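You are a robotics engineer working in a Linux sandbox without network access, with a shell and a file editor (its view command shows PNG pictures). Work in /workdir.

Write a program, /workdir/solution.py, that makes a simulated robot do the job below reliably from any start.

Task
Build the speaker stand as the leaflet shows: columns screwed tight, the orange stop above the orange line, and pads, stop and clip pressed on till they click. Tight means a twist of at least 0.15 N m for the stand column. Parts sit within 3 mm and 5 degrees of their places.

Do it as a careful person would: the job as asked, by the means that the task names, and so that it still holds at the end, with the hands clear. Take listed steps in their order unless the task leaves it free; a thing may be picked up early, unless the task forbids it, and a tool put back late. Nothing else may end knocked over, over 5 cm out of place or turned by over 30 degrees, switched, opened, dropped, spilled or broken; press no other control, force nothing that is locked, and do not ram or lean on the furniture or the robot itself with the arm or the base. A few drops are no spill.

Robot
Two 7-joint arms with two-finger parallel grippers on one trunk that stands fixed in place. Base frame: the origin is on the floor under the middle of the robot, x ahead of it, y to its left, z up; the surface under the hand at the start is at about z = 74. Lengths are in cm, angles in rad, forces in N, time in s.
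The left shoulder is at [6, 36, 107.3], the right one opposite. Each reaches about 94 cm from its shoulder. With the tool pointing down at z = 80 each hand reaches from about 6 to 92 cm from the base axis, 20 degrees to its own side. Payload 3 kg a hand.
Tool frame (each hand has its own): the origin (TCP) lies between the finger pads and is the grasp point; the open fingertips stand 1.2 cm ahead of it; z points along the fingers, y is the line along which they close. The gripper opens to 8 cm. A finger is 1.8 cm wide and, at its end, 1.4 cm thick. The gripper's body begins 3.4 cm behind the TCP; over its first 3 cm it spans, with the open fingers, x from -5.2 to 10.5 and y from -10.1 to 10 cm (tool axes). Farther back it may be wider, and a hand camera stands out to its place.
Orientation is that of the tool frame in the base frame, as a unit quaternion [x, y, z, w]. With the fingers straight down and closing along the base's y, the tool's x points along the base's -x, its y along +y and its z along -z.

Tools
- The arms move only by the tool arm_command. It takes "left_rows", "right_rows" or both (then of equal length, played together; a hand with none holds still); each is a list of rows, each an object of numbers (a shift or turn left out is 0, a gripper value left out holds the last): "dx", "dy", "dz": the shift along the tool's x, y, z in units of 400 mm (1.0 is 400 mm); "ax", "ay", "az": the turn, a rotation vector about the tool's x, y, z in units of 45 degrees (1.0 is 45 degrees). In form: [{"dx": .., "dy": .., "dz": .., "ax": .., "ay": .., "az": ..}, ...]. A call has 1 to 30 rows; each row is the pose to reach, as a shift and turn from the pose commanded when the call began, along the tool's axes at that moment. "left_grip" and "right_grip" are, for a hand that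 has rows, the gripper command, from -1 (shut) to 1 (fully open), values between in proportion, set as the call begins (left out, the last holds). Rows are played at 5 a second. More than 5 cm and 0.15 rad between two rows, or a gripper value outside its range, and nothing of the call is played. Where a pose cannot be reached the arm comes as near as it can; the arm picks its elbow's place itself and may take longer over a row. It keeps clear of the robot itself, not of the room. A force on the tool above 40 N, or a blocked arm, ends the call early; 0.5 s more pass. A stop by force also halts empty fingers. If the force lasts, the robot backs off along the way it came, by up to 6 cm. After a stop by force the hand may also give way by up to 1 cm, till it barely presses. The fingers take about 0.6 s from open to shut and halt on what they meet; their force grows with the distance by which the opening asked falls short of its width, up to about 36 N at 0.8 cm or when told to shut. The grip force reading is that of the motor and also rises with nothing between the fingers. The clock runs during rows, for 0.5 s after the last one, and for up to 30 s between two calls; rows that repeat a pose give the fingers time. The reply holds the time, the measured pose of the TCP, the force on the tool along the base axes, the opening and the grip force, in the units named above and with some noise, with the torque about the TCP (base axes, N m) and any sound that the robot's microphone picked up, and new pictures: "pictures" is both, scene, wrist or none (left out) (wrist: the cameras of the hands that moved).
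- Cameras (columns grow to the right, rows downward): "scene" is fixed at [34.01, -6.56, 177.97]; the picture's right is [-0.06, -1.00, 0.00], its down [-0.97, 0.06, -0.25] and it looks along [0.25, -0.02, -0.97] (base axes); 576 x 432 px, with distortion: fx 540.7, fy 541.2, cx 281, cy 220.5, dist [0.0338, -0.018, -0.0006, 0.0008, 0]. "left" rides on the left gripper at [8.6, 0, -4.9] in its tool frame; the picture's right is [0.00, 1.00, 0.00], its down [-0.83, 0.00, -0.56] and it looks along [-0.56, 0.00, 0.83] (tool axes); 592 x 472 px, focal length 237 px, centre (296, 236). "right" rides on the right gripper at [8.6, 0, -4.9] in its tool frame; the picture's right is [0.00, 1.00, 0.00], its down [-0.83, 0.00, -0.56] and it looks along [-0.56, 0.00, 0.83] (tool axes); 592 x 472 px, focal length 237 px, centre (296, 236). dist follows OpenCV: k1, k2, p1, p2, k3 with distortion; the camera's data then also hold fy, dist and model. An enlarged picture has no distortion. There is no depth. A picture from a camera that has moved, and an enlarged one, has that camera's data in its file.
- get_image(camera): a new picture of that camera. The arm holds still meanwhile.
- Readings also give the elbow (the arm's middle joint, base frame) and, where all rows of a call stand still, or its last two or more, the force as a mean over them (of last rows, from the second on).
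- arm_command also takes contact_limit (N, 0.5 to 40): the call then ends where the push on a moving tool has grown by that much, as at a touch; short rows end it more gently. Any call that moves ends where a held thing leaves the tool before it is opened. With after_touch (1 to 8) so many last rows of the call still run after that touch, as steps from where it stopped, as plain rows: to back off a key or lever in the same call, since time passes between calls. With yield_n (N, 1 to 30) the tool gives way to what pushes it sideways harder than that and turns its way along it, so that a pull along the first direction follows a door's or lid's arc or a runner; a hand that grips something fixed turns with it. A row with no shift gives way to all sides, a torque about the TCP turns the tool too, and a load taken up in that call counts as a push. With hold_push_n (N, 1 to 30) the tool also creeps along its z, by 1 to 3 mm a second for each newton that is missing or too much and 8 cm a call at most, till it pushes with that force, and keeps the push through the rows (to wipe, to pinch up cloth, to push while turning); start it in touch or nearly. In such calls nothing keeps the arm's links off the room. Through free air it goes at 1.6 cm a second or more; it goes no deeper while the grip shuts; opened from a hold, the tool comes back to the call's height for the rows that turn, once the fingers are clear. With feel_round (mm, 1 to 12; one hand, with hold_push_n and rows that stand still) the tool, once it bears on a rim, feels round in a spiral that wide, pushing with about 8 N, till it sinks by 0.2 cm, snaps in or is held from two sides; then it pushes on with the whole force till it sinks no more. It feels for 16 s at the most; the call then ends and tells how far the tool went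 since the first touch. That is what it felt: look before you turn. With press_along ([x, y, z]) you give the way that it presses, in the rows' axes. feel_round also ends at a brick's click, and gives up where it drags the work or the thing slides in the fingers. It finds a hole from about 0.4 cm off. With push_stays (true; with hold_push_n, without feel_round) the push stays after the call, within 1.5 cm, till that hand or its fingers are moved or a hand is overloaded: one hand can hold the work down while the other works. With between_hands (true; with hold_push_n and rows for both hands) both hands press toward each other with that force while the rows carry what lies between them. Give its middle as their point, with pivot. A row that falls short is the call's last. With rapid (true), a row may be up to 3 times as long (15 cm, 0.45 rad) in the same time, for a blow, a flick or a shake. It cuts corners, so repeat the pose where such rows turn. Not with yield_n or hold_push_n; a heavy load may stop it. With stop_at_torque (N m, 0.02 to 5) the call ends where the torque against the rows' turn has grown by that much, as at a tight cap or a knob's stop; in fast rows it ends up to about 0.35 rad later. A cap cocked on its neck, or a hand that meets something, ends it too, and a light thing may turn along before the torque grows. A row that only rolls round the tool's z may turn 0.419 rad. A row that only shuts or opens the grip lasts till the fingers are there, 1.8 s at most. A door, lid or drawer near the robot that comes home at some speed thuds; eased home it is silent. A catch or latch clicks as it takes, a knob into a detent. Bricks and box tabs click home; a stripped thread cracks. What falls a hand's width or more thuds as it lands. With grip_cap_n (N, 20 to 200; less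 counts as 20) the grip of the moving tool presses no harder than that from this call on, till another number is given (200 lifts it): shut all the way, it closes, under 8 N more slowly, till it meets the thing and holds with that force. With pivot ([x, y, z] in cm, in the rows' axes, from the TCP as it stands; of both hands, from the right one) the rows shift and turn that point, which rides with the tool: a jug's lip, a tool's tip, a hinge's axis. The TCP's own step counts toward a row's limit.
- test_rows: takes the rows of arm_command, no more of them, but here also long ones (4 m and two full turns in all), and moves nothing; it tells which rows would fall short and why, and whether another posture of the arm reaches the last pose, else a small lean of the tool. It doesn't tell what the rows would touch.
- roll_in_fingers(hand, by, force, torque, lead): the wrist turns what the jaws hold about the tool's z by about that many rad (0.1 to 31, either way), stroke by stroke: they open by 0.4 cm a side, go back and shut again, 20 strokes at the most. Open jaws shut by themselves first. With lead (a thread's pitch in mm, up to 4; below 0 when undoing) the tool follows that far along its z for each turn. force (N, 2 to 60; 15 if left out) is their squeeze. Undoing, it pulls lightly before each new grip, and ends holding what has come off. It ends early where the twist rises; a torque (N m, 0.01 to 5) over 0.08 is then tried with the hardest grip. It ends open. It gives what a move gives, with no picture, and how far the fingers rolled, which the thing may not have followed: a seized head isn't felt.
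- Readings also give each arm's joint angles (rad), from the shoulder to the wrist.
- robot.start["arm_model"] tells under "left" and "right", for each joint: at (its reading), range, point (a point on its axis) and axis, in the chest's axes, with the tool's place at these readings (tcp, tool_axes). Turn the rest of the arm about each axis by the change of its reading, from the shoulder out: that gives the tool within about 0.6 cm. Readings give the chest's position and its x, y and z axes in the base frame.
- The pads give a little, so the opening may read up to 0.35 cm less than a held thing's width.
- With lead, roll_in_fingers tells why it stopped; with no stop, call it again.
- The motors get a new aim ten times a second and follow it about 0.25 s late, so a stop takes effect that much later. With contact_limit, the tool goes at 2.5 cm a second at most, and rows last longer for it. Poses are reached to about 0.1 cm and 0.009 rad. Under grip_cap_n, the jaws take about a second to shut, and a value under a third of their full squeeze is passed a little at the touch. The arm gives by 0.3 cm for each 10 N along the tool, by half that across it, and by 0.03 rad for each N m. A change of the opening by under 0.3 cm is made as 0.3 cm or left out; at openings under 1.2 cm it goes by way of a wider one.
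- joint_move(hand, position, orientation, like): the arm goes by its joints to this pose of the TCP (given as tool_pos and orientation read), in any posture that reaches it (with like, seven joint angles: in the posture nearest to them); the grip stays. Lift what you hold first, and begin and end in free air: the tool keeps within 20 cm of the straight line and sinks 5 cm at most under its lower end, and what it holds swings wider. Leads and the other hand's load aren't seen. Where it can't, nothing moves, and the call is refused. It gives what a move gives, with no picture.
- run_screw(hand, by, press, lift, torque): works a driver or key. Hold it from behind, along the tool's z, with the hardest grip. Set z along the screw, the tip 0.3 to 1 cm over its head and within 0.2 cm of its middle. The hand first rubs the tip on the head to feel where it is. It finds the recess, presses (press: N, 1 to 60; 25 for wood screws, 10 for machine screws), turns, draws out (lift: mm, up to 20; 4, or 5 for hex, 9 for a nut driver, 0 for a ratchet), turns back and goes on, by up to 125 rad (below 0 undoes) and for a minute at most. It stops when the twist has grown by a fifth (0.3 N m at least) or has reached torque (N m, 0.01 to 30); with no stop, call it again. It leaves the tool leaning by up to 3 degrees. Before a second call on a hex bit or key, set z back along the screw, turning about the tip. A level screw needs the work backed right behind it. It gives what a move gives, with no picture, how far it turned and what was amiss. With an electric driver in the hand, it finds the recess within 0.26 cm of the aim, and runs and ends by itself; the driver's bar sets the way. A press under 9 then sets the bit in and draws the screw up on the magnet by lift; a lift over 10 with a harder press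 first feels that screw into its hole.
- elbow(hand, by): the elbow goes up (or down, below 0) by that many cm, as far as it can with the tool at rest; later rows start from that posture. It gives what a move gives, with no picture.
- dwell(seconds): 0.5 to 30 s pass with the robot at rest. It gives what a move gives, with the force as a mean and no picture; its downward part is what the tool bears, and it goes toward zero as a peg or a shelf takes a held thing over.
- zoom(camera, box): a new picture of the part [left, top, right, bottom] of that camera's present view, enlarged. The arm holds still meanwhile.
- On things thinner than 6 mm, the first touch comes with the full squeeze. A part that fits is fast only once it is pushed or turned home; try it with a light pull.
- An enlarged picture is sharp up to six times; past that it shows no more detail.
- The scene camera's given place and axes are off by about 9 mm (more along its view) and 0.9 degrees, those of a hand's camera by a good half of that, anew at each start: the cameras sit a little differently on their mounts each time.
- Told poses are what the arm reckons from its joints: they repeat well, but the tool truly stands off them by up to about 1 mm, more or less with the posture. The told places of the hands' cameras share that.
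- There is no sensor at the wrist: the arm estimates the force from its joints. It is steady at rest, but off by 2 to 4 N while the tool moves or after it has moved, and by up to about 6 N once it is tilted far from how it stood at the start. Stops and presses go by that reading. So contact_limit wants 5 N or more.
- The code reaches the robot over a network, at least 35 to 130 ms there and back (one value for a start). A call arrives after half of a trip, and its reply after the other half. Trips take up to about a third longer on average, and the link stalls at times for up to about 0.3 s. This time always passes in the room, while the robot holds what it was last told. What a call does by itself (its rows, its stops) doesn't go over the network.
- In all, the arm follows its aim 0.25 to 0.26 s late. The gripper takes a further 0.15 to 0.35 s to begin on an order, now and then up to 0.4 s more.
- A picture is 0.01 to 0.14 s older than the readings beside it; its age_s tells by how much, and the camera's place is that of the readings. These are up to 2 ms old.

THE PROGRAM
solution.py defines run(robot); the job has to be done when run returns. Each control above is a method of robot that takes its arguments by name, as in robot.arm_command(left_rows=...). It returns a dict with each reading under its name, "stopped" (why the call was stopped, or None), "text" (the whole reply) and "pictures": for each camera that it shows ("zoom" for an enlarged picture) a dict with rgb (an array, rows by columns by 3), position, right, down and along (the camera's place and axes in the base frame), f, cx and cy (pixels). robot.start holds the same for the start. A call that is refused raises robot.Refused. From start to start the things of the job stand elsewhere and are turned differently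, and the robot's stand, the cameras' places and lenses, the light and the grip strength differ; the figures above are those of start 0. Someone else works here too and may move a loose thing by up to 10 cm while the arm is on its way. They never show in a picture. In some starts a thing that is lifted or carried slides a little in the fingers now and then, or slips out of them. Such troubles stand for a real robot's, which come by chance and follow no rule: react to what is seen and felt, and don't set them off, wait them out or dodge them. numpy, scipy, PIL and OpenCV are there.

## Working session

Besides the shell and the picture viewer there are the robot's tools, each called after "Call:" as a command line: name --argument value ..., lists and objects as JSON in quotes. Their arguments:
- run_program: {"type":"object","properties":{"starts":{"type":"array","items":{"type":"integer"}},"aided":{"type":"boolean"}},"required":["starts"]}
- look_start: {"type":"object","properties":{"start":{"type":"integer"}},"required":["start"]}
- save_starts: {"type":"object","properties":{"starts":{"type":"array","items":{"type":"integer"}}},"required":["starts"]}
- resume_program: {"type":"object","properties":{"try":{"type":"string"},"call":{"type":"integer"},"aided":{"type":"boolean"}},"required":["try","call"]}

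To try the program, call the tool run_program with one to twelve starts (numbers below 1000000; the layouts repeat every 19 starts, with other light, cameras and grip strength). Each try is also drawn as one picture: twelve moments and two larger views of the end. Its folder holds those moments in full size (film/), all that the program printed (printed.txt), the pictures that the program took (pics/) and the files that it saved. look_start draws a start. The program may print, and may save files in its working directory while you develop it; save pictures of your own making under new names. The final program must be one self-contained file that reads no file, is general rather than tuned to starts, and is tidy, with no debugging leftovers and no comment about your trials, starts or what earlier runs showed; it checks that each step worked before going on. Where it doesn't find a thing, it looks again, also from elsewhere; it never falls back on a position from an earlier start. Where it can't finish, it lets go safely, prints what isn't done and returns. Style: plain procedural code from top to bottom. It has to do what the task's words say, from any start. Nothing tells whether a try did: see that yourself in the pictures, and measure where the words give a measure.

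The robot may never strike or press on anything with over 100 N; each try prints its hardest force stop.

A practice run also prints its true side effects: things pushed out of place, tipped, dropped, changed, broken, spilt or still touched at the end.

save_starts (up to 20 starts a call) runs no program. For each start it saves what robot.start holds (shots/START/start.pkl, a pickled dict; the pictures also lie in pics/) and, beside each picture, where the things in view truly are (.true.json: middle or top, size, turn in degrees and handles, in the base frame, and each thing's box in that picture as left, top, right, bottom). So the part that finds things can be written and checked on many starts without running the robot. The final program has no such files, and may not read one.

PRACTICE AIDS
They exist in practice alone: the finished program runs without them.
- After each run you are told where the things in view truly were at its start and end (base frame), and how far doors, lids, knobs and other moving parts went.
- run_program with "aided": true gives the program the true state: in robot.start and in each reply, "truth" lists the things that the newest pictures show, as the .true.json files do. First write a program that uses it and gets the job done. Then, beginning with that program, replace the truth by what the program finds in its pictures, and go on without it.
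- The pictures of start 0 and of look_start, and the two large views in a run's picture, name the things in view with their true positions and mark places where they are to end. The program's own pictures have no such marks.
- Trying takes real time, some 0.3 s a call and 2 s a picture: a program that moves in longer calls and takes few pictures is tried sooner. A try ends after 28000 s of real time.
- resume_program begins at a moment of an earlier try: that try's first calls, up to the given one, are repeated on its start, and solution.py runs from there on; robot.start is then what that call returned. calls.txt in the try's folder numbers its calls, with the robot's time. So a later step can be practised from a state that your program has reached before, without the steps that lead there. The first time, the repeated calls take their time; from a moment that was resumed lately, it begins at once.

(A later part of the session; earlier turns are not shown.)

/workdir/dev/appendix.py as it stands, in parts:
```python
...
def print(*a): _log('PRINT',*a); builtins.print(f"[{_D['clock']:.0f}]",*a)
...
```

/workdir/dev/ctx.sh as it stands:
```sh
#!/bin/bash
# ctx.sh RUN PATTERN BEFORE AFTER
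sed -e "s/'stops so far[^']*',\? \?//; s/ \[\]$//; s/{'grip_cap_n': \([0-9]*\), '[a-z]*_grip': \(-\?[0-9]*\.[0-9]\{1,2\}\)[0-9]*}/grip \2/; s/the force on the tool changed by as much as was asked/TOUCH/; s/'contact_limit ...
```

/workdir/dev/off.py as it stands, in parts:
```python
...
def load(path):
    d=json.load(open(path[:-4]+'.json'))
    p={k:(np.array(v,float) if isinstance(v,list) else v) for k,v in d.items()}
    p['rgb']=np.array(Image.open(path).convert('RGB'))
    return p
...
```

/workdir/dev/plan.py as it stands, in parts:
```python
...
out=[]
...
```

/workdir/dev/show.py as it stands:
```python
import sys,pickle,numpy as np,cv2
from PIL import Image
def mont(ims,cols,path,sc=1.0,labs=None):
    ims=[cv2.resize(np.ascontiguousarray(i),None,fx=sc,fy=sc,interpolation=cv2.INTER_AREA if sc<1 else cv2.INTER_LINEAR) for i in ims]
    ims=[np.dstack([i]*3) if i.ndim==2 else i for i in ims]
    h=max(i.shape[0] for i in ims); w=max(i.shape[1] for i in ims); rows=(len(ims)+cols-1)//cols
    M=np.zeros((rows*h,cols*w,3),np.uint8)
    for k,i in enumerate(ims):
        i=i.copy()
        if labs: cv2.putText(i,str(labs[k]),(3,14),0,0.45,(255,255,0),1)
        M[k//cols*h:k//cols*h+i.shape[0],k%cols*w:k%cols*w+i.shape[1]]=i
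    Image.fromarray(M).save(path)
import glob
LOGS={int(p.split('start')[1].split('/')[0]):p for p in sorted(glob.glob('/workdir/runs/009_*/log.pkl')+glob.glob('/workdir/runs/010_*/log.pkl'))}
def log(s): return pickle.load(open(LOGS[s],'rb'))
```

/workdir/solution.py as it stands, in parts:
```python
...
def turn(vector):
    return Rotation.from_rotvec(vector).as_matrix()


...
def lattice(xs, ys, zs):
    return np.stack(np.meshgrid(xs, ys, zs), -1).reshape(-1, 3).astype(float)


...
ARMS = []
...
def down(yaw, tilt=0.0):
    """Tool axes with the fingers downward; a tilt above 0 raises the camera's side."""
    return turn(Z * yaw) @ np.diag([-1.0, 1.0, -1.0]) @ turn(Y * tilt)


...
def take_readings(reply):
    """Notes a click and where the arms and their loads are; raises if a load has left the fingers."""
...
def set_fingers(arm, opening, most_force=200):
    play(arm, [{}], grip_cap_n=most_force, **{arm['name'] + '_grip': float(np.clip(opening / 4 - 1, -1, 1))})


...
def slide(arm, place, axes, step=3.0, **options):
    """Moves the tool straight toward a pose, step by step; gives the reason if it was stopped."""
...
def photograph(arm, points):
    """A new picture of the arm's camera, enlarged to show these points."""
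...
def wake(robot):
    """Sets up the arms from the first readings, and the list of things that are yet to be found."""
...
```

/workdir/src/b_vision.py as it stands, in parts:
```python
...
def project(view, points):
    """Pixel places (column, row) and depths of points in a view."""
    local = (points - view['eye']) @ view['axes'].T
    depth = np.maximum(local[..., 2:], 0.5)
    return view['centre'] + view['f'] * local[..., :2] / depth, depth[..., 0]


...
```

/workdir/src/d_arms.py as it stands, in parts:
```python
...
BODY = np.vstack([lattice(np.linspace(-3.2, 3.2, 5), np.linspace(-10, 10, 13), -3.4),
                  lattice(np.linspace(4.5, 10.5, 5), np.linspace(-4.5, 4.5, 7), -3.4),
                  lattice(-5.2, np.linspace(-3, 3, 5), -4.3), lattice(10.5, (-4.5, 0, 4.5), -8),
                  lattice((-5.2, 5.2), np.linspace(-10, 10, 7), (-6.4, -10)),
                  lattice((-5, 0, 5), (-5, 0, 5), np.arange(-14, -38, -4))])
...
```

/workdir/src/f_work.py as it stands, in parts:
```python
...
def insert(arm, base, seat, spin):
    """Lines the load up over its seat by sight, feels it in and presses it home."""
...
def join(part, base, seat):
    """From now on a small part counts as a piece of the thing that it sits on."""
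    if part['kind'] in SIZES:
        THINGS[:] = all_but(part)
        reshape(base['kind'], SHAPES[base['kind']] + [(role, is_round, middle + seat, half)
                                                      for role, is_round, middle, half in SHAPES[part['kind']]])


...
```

```bash
cd /workdir; for s in 105 106 108; do echo == $s; grep "PRINT" runs/025_start$s/out.txt | cut -c1-100; dev/ctx.sh 025_start$s "slipped" 9 0 190 | grep -v "   see\|  held\|   seat" ; dev/ctx.sh 025_start$s "slipped" 0 8 200 | grep scan; done
```

```text
== 105
 376.1 #172 PRINT Trying again: the column slipped out of the fingers.
 367.6 #164. r 21  [62.22, 8.99, 88.17] yaw 90 tilt 0.00 F [0.6, -0.6, -0.4] o 3.95 
 368.8 #165. r 1 grip -0.12 [62.19, 9.02, 88.19] yaw 90 tilt -0.00 F [0.1, -1.2, -0.4] o 3.46 
 369.8 #167. r 1  [61.9, 9.08, 88.11] yaw 90 tilt 0.00 F [1.0, -1.6, 0.6] o 3.46 
 370.9 #169. r 1  [61.9, 9.07, 85.36] yaw 90 tilt 0.00 F [-0.4, -0.5, -0.7] o 3.46 
 373.7 #170. r 11 {cl: 10} [61.89, 9.02, 82.06] yaw 90 tilt 0.00 F [0.7, -1.0, 1.5] o 3.46 
 374.9 #171. r 1 grip -1.0 [61.9, 9.01, 82.07] yaw 90 tilt -0.00 F [-0.7, -0.6, 2.1] o 2.34 
 376.1 #172. r 2  [61.94, 9.02, 84.63] yaw 90 tilt -0.00 F [0.0, -1.2, -0.1] o 0.73 ['the held thing left the tool']
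 376.1 #172 PRINT Trying again: the column slipped out of the fingers.
 390.1 #179   scan column v40 n=47 0.66 [62.1, 9.0, 75.4] err [0.2, 0.03, 0.02] tilt 0.2/0 | 0.62 [61.9, 21.1, 75.4] err [0.14, 0.1, 0.02] tilt 0.4/0 | 0.62 [61.9, 15.1, 75.4] err [0.13, 0.08, 0.01] t
== 106
== 108
```

```bash
cd /workdir; python3 - <<'EOF'
import glob,json,numpy as np
for s,(t0,t1) in {105:(870,990),108:(250,480),106:(200,420)}.items():
    calls=[l.split() for l in open(f'runs/024_start{s}/calls.txt')]
    zs=sorted(glob.glob(f'runs/024_start{s}/pics/*zoom.json')); k=0; out=[]; last=0
    for n,t,_,name in calls:
        t=float(t)
        if name=='zoom':
            j=json.load(open(zs[k])); k+=1
            if t0<t<t1: out.append(f"[{zs[k-1].split('/')[-1][:3]} {np.round(j['position']).astype(int).tolist()}]".replace(', ',','))
        elif t0<t<t1: out.append(f"{t-last:.1f}"+('' if name=='arm_command' else name[:4]))
        last=t
    print(s,' '.join(out)); print()
EOF
```

```text
105 46.5roll 1.4 1.6 [356 [56,-1,92]] [357 [56,-1,92]] 3.6 4.9 5.4 1.0 2.0 0.8 [364 [55,13,87]] 0.8 [366 [55,13,87]] 0.9 3.0 2.0 1.0 [371 [55,13,83]] 1.5 3.8 1.6 1.6 2.2 1.5 [378 [53,-24,108]] 5.5 2.0 1.9 [383 [55,7,87]] 0.9 [385 [55,7,87]] 0.9 3.0 1.6 1.0 [390 [55,7,83]] 1.4 3.2 [393 [59,-30,94]] 1.0 [395 [59,-30,92]] [396 [59,-30,92]] 1.1 0.9 0.8 4.4 [401 [59,-30,89]] [402 [59,-30,89]] 1.2 1.6 [405 [59,-30,95]] [406 [59,-30,95]] 4.2 1.2 0.9 [410 [55,1,87]] 0.8 [412 [55,1,87]] 0.9

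108 23.3 2.0 1.2 [142 [48,-16,88]] 0.8 [144 [48,-15,88]] 0.9 3.0 1.2 1.0 [149 [48,-15,85]] 0.8 3.2 [153 [52,-27,86]] 1.0 [155 [52,-27,84]] [156 [52,-27,84]] 1.1 0.8 0.8 1.6 4.2 1.2 1.6 [164 [51,-27,88]] [165 [51,-27,88]] 2.3 2.5 1.0 [170 [73,-6,93]] 0.9 [172 [72,-6,93]] 0.9 3.0 1.2 1.0 [177 [72,-6,89]] 0.9 2.2 1.6 1.8 2.2 1.4 [185 [57,-23,108]] 26.7 1.8 1.4 [190 [66,1,91]] 0.8 [192 [66,2,91]] 1.0 2.8 1.0 1.0 [197 [66,2,87]] 0.9 3.0 0.9 [201 [60,-34,89]] 0.9 [203 [60,-34,87]] [204 [60,-34,87]] 1.1 0.8 0.7 1.9 [210 [59,-34,85]] [211 [59,-34,85]] 1.3 1.6 [214 [60,-34,91]] [215 [60,-34,91]] 1.1 1.0 [218 [60,-33,94]] 1.0 3.4 0.8 0.8 0.8 66.2roll 36.9roll 1.3 1.6 [230 [64,-17,93]] [231 [64,-17,93]] 2.2 3.0

106 1.0 [129 [52,-11,85]] 0.8 2.8 [133 [68,-17,86]] 0.8 [135 [68,-17,84]] [136 [68,-17,84]] 1.0 0.7 0.8 1.8 4.1 1.2 1.5 [145 [68,-17,88]] [146 [68,-17,88]] 2.4 1.9 1.2 [150 [67,-1,93]] 0.8 [152 [67,-1,93]] 0.7 3.0 1.3 1.2 1.0 1.5 1.8 5.0 1.7join 0.7 4.0 [166 [58,11,109]] 31.4 0.7 5.1 1.3 1.2 [173 [67,-1,93]] 0.7 [175 [67,-1,93]] 0.7 3.0 1.1 1.0 [181 [67,-1,89]] 1.0 2.1 0.8 [185 [60,-24,91]] 0.9 [187 [60,-24,89]] [188 [60,-24,89]] 1.0 0.8 0.7 1.9 [193 [60,-24,87]] [194 [60,-24,87]] 1.2 1.6 [197 [60,-24,93]] [198 [60,-24,93]] 0.8 1.3 [201 [60,-24,93]] 0.8 3.3 0.8 65.1roll
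```

```bash
cd /workdir; cat > dev/x1.py <<'EOF'
import pickle
def run(robot):
    wake(robot); L,R=ARMS; out=[]
    A=np.array([[0,-1,0],[0,0,1],[-1,0,0]],float)   # x down, z along +y
    A=np.stack([Z,np.cross(Y,Z),Y],1)@turn(Y*0.6)
    slide(R,np.array([50,-30,105.]),down(0)); slide(L,np.array([50,22,105.]),down(0))
    set_fingers(L,8)
    for yaw,tilt in ((0,0),(-90,0),(90,0),(-90,-1.2),(0,0)):
        slide(L,np.array([50,14,108.]),down(np.radians(yaw),tilt))
        if not out: 
            r=take_readings(robot.joint_move(hand='right',position=[50,-14,104],orientation=Rotation.from_matrix(down(np.pi/2,0)@turn(-Y*0)).as_quat().tolist()))
            slide(R,np.array([50,-16,100.]),down(-np.pi/2,-0.0)); slide(R,np.array([50,-16,104.]),down(np.pi/2,-0.95))
        if len(out)==4: set_fingers(L,0)
        v=photograph(R,L['place']+lattice((-13,13),(-13,13),(-3,16)))
        out.append((v,L['place'].copy(),L['axes'].copy()))
    pickle.dump([({k:x for k,x in v.items() if k!='screens'},p,a) for v,p,a in out],open('hand.pkl','wb'))
EOF
sed -i '/joint_move/d; s/slide(R,np.array(\[50,-16,100.\]),down(-np.pi\/2,-0.0)); //; /^    A=/d' dev/x1.py; cat src/*.py dev/x1.py > solution.py
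```

```text
(no output)
```

Call:
run_program --starts '[2]' --aided true

```text
start 2: the program ran to its end; ended at 33 s after 17 calls; force stops 0; side effects: none; picture: runs/026_start2/film.png
truly, at the start (base frame, cm): stand base plate middle [65.9, -11.3, 75.1], turned 103.0 degrees; top frame middle [59.2, -48.6, 76.3], turned -165.0 degrees; damper ring middle [61.9, 23.4, 75.1], turned -89.0 degrees; damper ring middle [62.1, 17.4, 75.1], turned -89.0 degrees; damper ring middle [62.2, 11.4, 75.1], turned -89.0 degrees; damper ring middle [62.3, 5.4, 75.1], turned -89.0 degrees; stand column middle [71.4, 23.6, 79.6], turned -89.0 degrees; cork pad middle [52.9, 23.2, 75.1], turned -89.0 degrees; stand column middle [71.6, 17.6, 79.6], turned -89.0 degrees; cork pad middle [53.1, 17.2, 75.1], turned -89.0 degrees; stand column middle [71.7, 11.6, 79.6], turned -89.0 degrees; cork pad middle [53.2, 11.2, 75.1], turned -89.0 degrees; stand column middle [71.8, 5.6, 79.6], turned -89.0 degrees; cork pad middle [53.3, 5.2, 75.1], turned -89.0 degrees; front stop middle [76.3, -35.8, 75.7], turned -92.0 degrees; cable clip middle [75.3, -51.4, 75.2], turned -67.0 degrees
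truly, at the end (base frame, cm): stand base plate middle [65.9, -11.3, 75.1], turned 103.0 degrees; top frame middle [59.2, -48.6, 76.3], turned -165.0 degrees; damper ring middle [61.9, 23.4, 75.1], turned -89.0 degrees; damper ring middle [62.1, 17.4, 75.1], turned -89.0 degrees; damper ring middle [62.2, 11.4, 75.1], turned -89.0 degrees; damper ring middle [62.3, 5.4, 75.1], turned -89.0 degrees; stand column middle [71.4, 23.6, 79.6], turned -89.0 degrees; cork pad middle [52.9, 23.2, 75.1], turned -89.0 degrees; stand column middle [71.6, 17.6, 79.6], turned -89.0 degrees; cork pad middle [53.1, 17.2, 75.1], turned -89.0 degrees; stand column middle [71.7, 11.6, 79.6], turned -89.0 degrees; cork pad middle [53.2, 11.2, 75.1], turned -89.0 degrees; stand column middle [71.8, 5.6, 79.6], turned -89.0 degrees; cork pad middle [53.3, 5.2, 75.1], turned -89.0 degrees; front stop middle [76.3, -35.8, 75.7], turned -92.0 degrees; cable clip middle [75.3, -51.4, 75.2], turned -67.0 degrees
```

```bash
cd /workdir; cat > /tmp/h.py <<'EOF'
import sys; sys.path.insert(0,'/workdir/dev')
from ol import *
H=pickle.load(open(sorted(glob.glob('/workdir/runs/0*_start2/hand.pkl'))[-1],'rb')); ims=[]
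for v,p,a in H[:4]:
    im=np.clip((np.exp(v['image'])-25)*1.5,0,255).astype(np.uint8).copy()
    for q in project(v,p+BODY@a.T)[0]: cv2.circle(im,(int(q[0]),int(q[1])),1,(0,255,0),-1)
    ims.append(im)
mont(ims,2,'/workdir/pics/a.png',1.1)
EOF
python3 /tmp/h.py
```

```text
(no output)
```

View /workdir/pics/a.png

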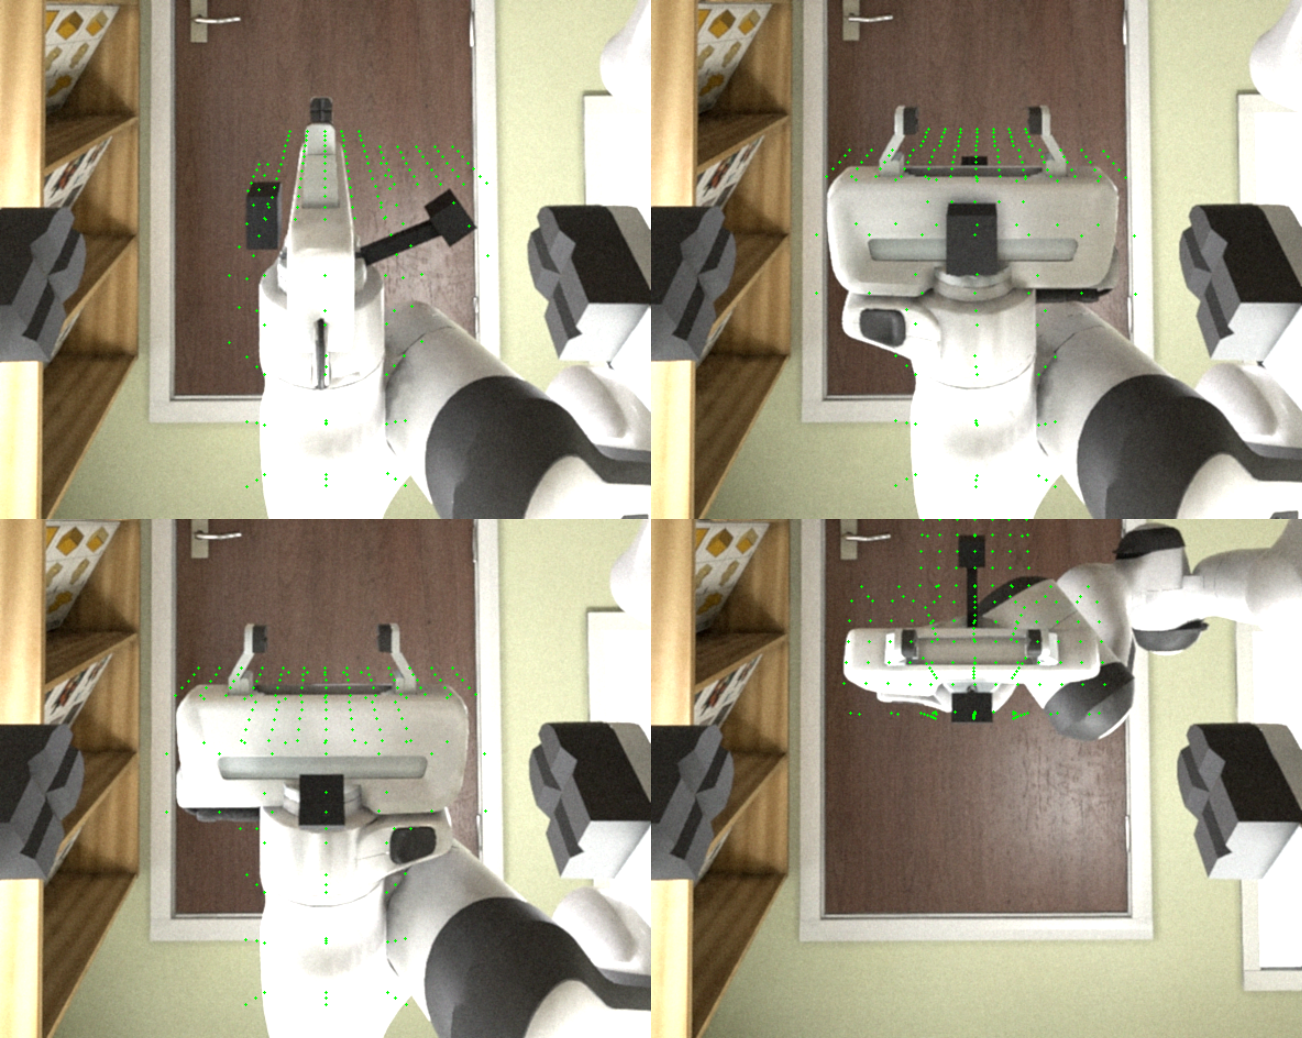

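```bash
cd /workdir; ls; wc -l src/*.py; cat /tmp/h.py; cat dev/x1.py
```

```text
__pycache__
build.sh
dev
mont.py
old
pics
runs
shots
solution.py
src
start0
   61 src/a_shapes.py
  202 src/b_vision.py
  141 src/c_world.py
  194 src/d_arms.py
  182 src/e_look.py
  409 src/f_work.py
 1189 total
import sys; sys.path.insert(0,'/workdir/dev')
from ol import *
H=pickle.load(open(sorted(glob.glob('/workdir/runs/0*_start2/hand.pkl'))[-1],'rb')); ims=[]
for v,p,a in H[:4]:
    im=np.clip((np.exp(v['image'])-25)*1.5,0,255).astype(np.uint8).copy()
    for q in project(v,p+BODY@a.T)[0]: cv2.circle(im,(int(q[0]),int(q[1])),1,(0,255,0),-1)
    ims.append(im)
mont(ims,2,'/workdir/pics/a.png',1.1)
import pickle
def run(robot):
    wake(robot); L,R=ARMS; out=[]
    slide(R,np.array([50,-30,105.]),down(0)); slide(L,np.array([50,22,105.]),down(0))
    set_fingers(L,8)
    for yaw,tilt in ((0,0),(-90,0),(90,0),(-90,-1.2),(0,0)):
        slide(L,np.array([50,14,108.]),down(np.radians(yaw),tilt))
        if not out: 
            slide(R,np.array([50,-16,104.]),down(np.pi/2,-0.95))
        if len(out)==4: set_fingers(L,0)
        v=photograph(R,L['place']+lattice((-13,13),(-13,13),(-3,16)))
        out.append((v,L['place'].copy(),L['axes'].copy()))
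    pickle.dump([({k:x for k,x in v.items() if k!='screens'},p,a) for v,p,a in out],open('hand.pkl','wb'))
```

```bash
cd /workdir; cat src/a_shapes.py src/d_arms.py
```

```text
"""Builds the speaker stand: clip, columns, rings, top frame, cork pads and front stop, in the leaflet's order.

Every thing is known by its shape and is found by laying that shape's edges on the hand cameras' pictures.
Lengths are in cm, angles in rad. A pose is a place and a matrix whose columns are the thing's axes.
"""
import cv2
import numpy as np
from scipy.optimize import least_squares
from scipy.spatial.transform import Rotation

X, Y, Z = np.eye(3)
CORNERS = [(1, 1), (1, -1), (-1, 1), (-1, -1)]
SOLID, HOLLOW, PAINTED = 1, -1, 0
TABLE = 74.0


# ---------------------------------------------------------------- shapes

def box(role, x, y, z0, z1, width, depth):
    return role, False, np.array([x, y, (z0 + z1) / 2]), np.array([width, depth, z1 - z0]) / 2


def rod(role, x, y, z0, z1, diameter):
    return role, True, np.array([x, y, (z0 + z1) / 2]), np.array([diameter, diameter, z1 - z0]) / 2


def walls(width, depth, height, across, along):
    return ([box(SOLID, s * (width - across) / 2, 0, 0, height, across, depth) for s in (-1, 1)]
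            + [box(SOLID, 0, s * (depth - along) / 2, 0, height, width - across, along) for s in (-1, 1)])


INSERTS = [np.array([6.76 * a, 4.82 * b, 0]) for a, b in CORNERS]
STUDS = [np.array([6.76 * a, 8.31 * b, 0.6]) for a, b in CORNERS]
CLIP_SEAT, FRAME_SEAT, STOP_SEAT = np.array([0, 8.2, 0]), np.array([0, 0, 8.4]), np.array([0, -8.92, 0.6])
PEGS = [box(SOLID, x, -8.92, 0.6, 1.33, 0.6, 0.6) for x in (-2.2, 2.2)]
TRAY = [box(SOLID, 0, 0, -0.15, 0.4, 25.2, 29.2)] + walls(25.7, 29.7, 1.4, 0.5, 0.5)
BARE_SHAPES = {
    'plate': [box(SOLID, 0, 0, -1.4, 0, 17.4, 20), box(SOLID, 0, 8.2, 0, 0.72, 0.8, 0.8),
              box(PAINTED, 0, -9.34, 0, 0, 8.04, 0.44)]
    + [rod(PAINTED, x, y, 0, 0, d) for x, y, _ in INSERTS for d in (0.76, 1.52)],
    'frame': walls(17, 20, 0.6, 3.5, 3.17) + PEGS + [rod(HOLLOW, x, y, 0, 0.6, 0.94) for x, y, _ in INSERTS]
    + [rod(SOLID, x, y, 0.6, 1.33, 0.6) for x, y, _ in STUDS],
    'pegs': PEGS,
    'column': [rod(SOLID, 0, 0, 0, 7, 2.4), rod(SOLID, 0, 0, 7, 9.38, 0.78)],
    'ring': [rod(SOLID, 0, 0, 0, 1.4, 2.8), rod(HOLLOW, 0, 0, 0, 1.4, 0.88)],
    'pad': [rod(SOLID, 0, 0, 0, 1.4, 2.96), rod(HOLLOW, 0, 0, 0, 0.85, 0.8)],
    'stop': [box(SOLID, 0, 0, 0, 2.6, 7, 1.4)] + [box(HOLLOW, x, 0, 0, 0.85, 0.75, 0.75) for x in (-2.2, 2.2)],
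    'clip': [box(SOLID, 0, 0, 0, 2.8, 2.6, 1.6), box(HOLLOW, 0, 0, 1.31, 2.41, 1.0, 1.6),
             box(HOLLOW, 0, 0, 2.41, 2.8, 0.6, 1.6), box(HOLLOW, 0, 0, 0, 0.85, 0.9, 0.9)],
    'column tray': TRAY + [rod(SOLID, x, 9.5, 0.4, 1.4, 3.2) for x in (-9, -3, 3, 9)],
    'frame tray': TRAY + [box(SOLID, 0, y, 0.4, 1.8, 20, 0.9) for y in (-1, -6)],
    'leaflet': [box(SOLID, 0, 0.15, 0, 29.7, 42, 0.3), box(PAINTED, 0, 0, 1.3, 9.9, 40, 0),
                box(PAINTED, 0, 0, 1.3, 18.6, 13.4, 0)],
    'basket': walls(23, 30, 7, 0.4, 0.4),
    'hand': [box(SOLID, 0, 0, -3, 1.2, 3, 5), box(SOLID, 2.5, 0, -12, -2.5, 18, 22), rod(SOLID, 0, 0, -38, -10, 16)],
}
SIZES = {'clip': (2.6, 1.6, 2.8), 'column': (2.4, 2.4, 7), 'ring': (2.8, 2.8, 1.4), 'pad': (3, 3, 1.4),
         'stop': (7, 1.4, 2.6)}
ROUND, CLICKING = ('column', 'ring', 'pad'), ('clip', 'pad', 'stop')
ENTRY = {'clip': 0.72, 'column': 0.85, 'ring': 2.38, 'frame': 1.0, 'pad': 0.73, 'stop': 0.73}
SHAPES, CREASES = {}, {}


# ---------------------------------------------------------------- moving the arms

ARMS = []
SHUNNED = []            # tool poses that have failed in the present step
STEP = {'fast': False}  # whether the present step's part has clicked or is tight
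FINGER = np.vstack([lattice((-0.9, 0, 0.9), (0, thick / 2, thick), z)
                    for z, thick in ((1.2, 1.4), (0.2, 1.4), (-0.8, 1.5), (-2, 2.2), (-3, 2.8))])
BODY = np.vstack([lattice(np.linspace(-3.2, 3.2, 5), np.linspace(-10, 10, 13), -3.4),
                  lattice(np.linspace(4.5, 10.5, 5), np.linspace(-4.5, 4.5, 7), -3.4),
                  lattice(-5.2, np.linspace(-3, 3, 5), -4.3), lattice(10.5, (-4.5, 0, 4.5), -8),
                  lattice((-5.2, 5.2), np.linspace(-10, 10, 7), (-6.4, -10)),
                  lattice((-5, 0, 5), (-5, 0, 5), np.arange(-14, -38, -4))])
BALLS = np.array([(0, y, -7, 3.8) for y in (-7, -3.5, 0, 3.5, 7)] + [(x, 0, -6.5, 3.5) for x in (-2, 4.5, 8)]
                 + [(0, 0, -1, 2.5), (0, 0, -14, 8), (0, 0, -21, 6), (0, 0, -28, 6)])
LONGEST_STRETCH = 71.3
YAWS = np.radians(np.arange(0, 360, 15))


def other(arm):
    return ARMS[arm is ARMS[0]]


def down(yaw, tilt=0.0):
    """Tool axes with the fingers downward; a tilt above 0 raises the camera's side."""
    return turn(Z * yaw) @ np.diag([-1.0, 1.0, -1.0]) @ turn(Y * tilt)


def wrist_of(arm, place, axes):
    """Where the wrist has to be for this pose of the tool."""
    flange = place - 20.7 * axes[:, 2]
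    return flange + 8.8 * axes @ unit((arm['shoulder'] - flange) @ axes * [1, 1, 0])


def stretch_of(arm, place, axes):
    return np.linalg.norm(wrist_of(arm, place, axes) - arm['shoulder'])


def bulk_of(arm, place, axes):
    """Balls (x, y, z, radius) that hold the hand and the forearm at this pose of the tool."""
    wrist = wrist_of(arm, place, axes)
    forearm = [np.r_[wrist + length * unit(arm['shoulder'] + 20 * Z - wrist), 8.5] for length in range(0, 25, 6)]
    return np.vstack([np.c_[place + BALLS[:, :3] @ axes.T, BALLS[:, 3]], forearm])


def room_between(balls, others):
    """The least distance from each set of balls to the other balls."""
    balls = balls[..., None, :]
    return (np.linalg.norm(balls[..., :3] - others[:, :3], axis=-1) - balls[..., 3] - others[:, 3]).min((-1, -2))


def swing_of(arm, place, axes):
    """How far the wrist stands from the middle of its roll at this pose of the tool."""
    return wrap(heading(axes[:, 1]) - np.pi / 2 - heading(place - arm['shoulder']) + arm['side'] * np.pi / 4)


def effort(arm, place, axes, opening, things):
    """A cost for a pose of the tool: it grows near the arm's limits and near the things, and is infinite beyond."""
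    if abs(axes[2, 1]) > 0.12 or axes[2, 2] > -0.2:
        return np.inf
    tilt, stretch, swing = np.arccos(min(-axes[2, 2], 1)), stretch_of(arm, place, axes), swing_of(arm, place, axes)
    if stretch > LONGEST_STRETCH or abs(swing) > 2.7 - 0.5 * tilt:
        return np.inf
    finger = FINGER + Y * opening / 2
    fingers = gaps(place + np.vstack([finger, finger * [1, -1, 1]]) @ axes.T, things)
    body = gaps(place + BODY @ axes.T, things)
    failed = sum(2 * max(np.trace(axes.T @ how) - 2.5, 0) for name, where, how in SHUNNED
                 if name == arm['name'] and np.linalg.norm((place - where)[:2]) < 8)
    if fingers.min() < -0.05 or body.min() < 0.3 or failed > 2.5:
        return np.inf
    return (4 * tilt + 0.2 * swing ** 2 + 0.1 * max(stretch - 65, 0) ** 2 + 15 * failed
            + 20 * (np.maximum(0.6 - fingers, 0) ** 2).sum() + (np.maximum(2 - body, 0) ** 2).sum())


def cheapest(options, what):
    """Of options that begin with a cost, the cheapest one without its cost."""
    best = min(options, key=lambda option: option[0], default=(np.inf,))
    if best[0] == np.inf:
        raise RuntimeError(f'no way to {what}')
    return best[1:]


def take_readings(reply):
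    """Notes a click and where the arms and their loads are; raises if a load has left the fingers."""
    STEP['fast'] |= 'snap' in reply['text']
    for arm in ARMS:
        name = arm['name']
        arm.update(place=np.array(reply[name + '_tool_pos'], float), opening=reply[name + '_opening'],
                   axes=Rotation.from_quat(reply[name + '_orientation']).as_matrix(),
                   twist=reply[name + '_joint angles'][2])
    for arm in ARMS:
        part = arm['load']
        if part:
            part.update(place=arm['place'] + arm['axes'] @ arm['offset'], axes=arm['axes'] @ arm['lie'])
            if arm['opening'] < arm['width'] - 0.7:
                part['seen'], arm['load'] = False, None
                raise RuntimeError(f"the {part['kind']} slipped out of the fingers")
    return reply


def play(arm, rows, **options):
    return take_readings(arm['robot'].arm_command(**{arm['name'] + '_rows': rows}, **options))


def set_fingers(arm, opening, most_force=200):
    play(arm, [{}], grip_cap_n=most_force, **{arm['name'] + '_grip': float(np.clip(opening / 4 - 1, -1, 1))})


def poses_between(arm, place, axes, end, end_axes, step):
    """Tool poses that take the tool, or its load, straight to the end, as far as the wrist and the reach allow."""
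    spin = (swing_of(arm, end, end_axes) + heading(end - arm['shoulder'])
            - swing_of(arm, place, axes) - heading(place - arm['shoulder']))
    rest = Rotation.from_matrix(axes.T @ turn(-Z * spin) @ end_axes).as_rotvec()
    pivot = arm['offset'] if arm['load'] else np.zeros(3)
    way, poses = end + end_axes @ pivot - place - axes @ pivot, []
    count = 1 + int(max(np.linalg.norm(way) / step, (abs(spin) + np.linalg.norm(rest)) / 0.13))
    for share in np.arange(1, count + 1) / count:
        how = turn(Z * spin * share) @ axes @ turn(rest * share)
        where = place + (axes - how) @ pivot + way * share
        beyond = max(stretch_of(arm, where, how) - LONGEST_STRETCH - 0.3, 0)
        poses.append((where - 1.1 * beyond * unit((where - arm['shoulder']) * [1, 1, 0]), how))
    return poses


def slide(arm, place, axes, step=3.0, **options):
    """Moves the tool straight toward a pose, step by step; gives the reason if it was stopped."""
    for _ in range(6):
        poses = poses_between(arm, arm['place'], arm['axes'], place, axes, step)
        rows = [np.r_[(where - arm['place']) @ arm['axes'] / 40,
                      Rotation.from_matrix(arm['axes'].T @ how).as_rotvec() / (np.pi / 4)] for where, how in poses[:23]]
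        reply = play(arm, [dict(zip(('dx', 'dy', 'dz', 'ax', 'ay', 'az'), row.tolist())) for row in rows], **options)
        if reply['stopped'] or len(poses) <= 23 or 'out of reach' in reply['text']:
            return reply['stopped']


def move(arm, place, axes, step=3.0, slack=0.3, **options):
    """Moves the tool straight to a pose; raises, and shuns the pose from then on, if it does not get there."""
    for _ in range(3):
        stopped = slide(arm, place, axes, step, **options)
        miss, agreement = np.linalg.norm(arm['place'] - place), np.trace(arm['axes'].T @ axes)
        if miss < slack and agreement > 3 - (slack / 8) ** 2:
            return
        struck = stopped and 'contact_limit' not in options
        if struck or (stopped and arm['place'][2] < place[2]):
            break
    if struck or miss > max(slack, 0.4) or agreement < 2.99:
        SHUNNED.append((arm['name'], place, axes))
        raise RuntimeError(f"the {arm['name']} hand did not get to its place")


def rise(arm, height):
    slide(arm, arm['place'] + Z * height, arm['axes'], 1.5)


def travel(arm, place, axes):
    """Goes up, across and down to a pose, at the lowest height that keeps the arm and its load clear."""
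    finger = FINGER + Y * arm['opening'] / 2
    cloud = [BODY, finger, finger * [1, -1, 1]]
    if arm['load']:
        load = (points_of(arm['load']) - arm['place']) @ arm['axes']
        cloud += [load, load + arm['axes'][2] * -0.9]
    things, options = all_but(arm['load']), []
    neighbour = bulk_of(other(arm), other(arm)['place'], other(arm)['axes'])
    for height in np.arange(max(arm['place'][2], place[2]), 112, 1.5):
        start, end = np.r_[arm['place'][:2], height], np.r_[place[:2], height]
        across = poses_between(arm, start, arm['axes'], end, axes, 2.5)
        whole = across + [(np.r_[where[:2], z], how) for where, how in ((arm['place'], arm['axes']), (place, axes))
                          for z in np.arange(height, where[2], -2.5)]
        room = np.r_[np.concatenate([gaps(where + np.vstack(cloud) @ how.T, things) for where, how in across]),
                     0.5 * room_between(np.array([bulk_of(arm, *pose) for pose in whole]), neighbour) + 0.3]
        options.append((0.1 * height + (np.maximum(1.8 - room, 0) ** 2).sum(), start, end))
        if options[-1][0] < 0.1 * height + 0.15:
            break
    start, end = cheapest(options, 'cross the table')
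    if start[2] > arm['place'][2] + 0.3:
        move(arm, start, arm['axes'], slack=5)
    if end[2] > place[2] + 0.3:
        move(arm, end, axes, slack=5)
    move(arm, place, axes)


def park(arm):
    """Takes the hand aside, and there untwists the upper arm, which otherwise winds up till a joint is at its end."""
    side, robot = arm['side'], arm['robot']
    place = [40.0, 50.0 * side, 100.0]
    if np.linalg.norm(arm['place'] - place) > 2:
        travel(arm, np.array(place), down(0))
    if abs(arm['twist']) > 0.6:
        try:
            take_readings(robot.joint_move(hand=arm['name'], position=place, orientation=[0, 1, 0, 0],
                                           like=[0.4 * side, -0.5, 0, 2.7, 0, 0.9, 0.4 * side]))
        except robot.Refused as refusal:
            print(refusal)
```

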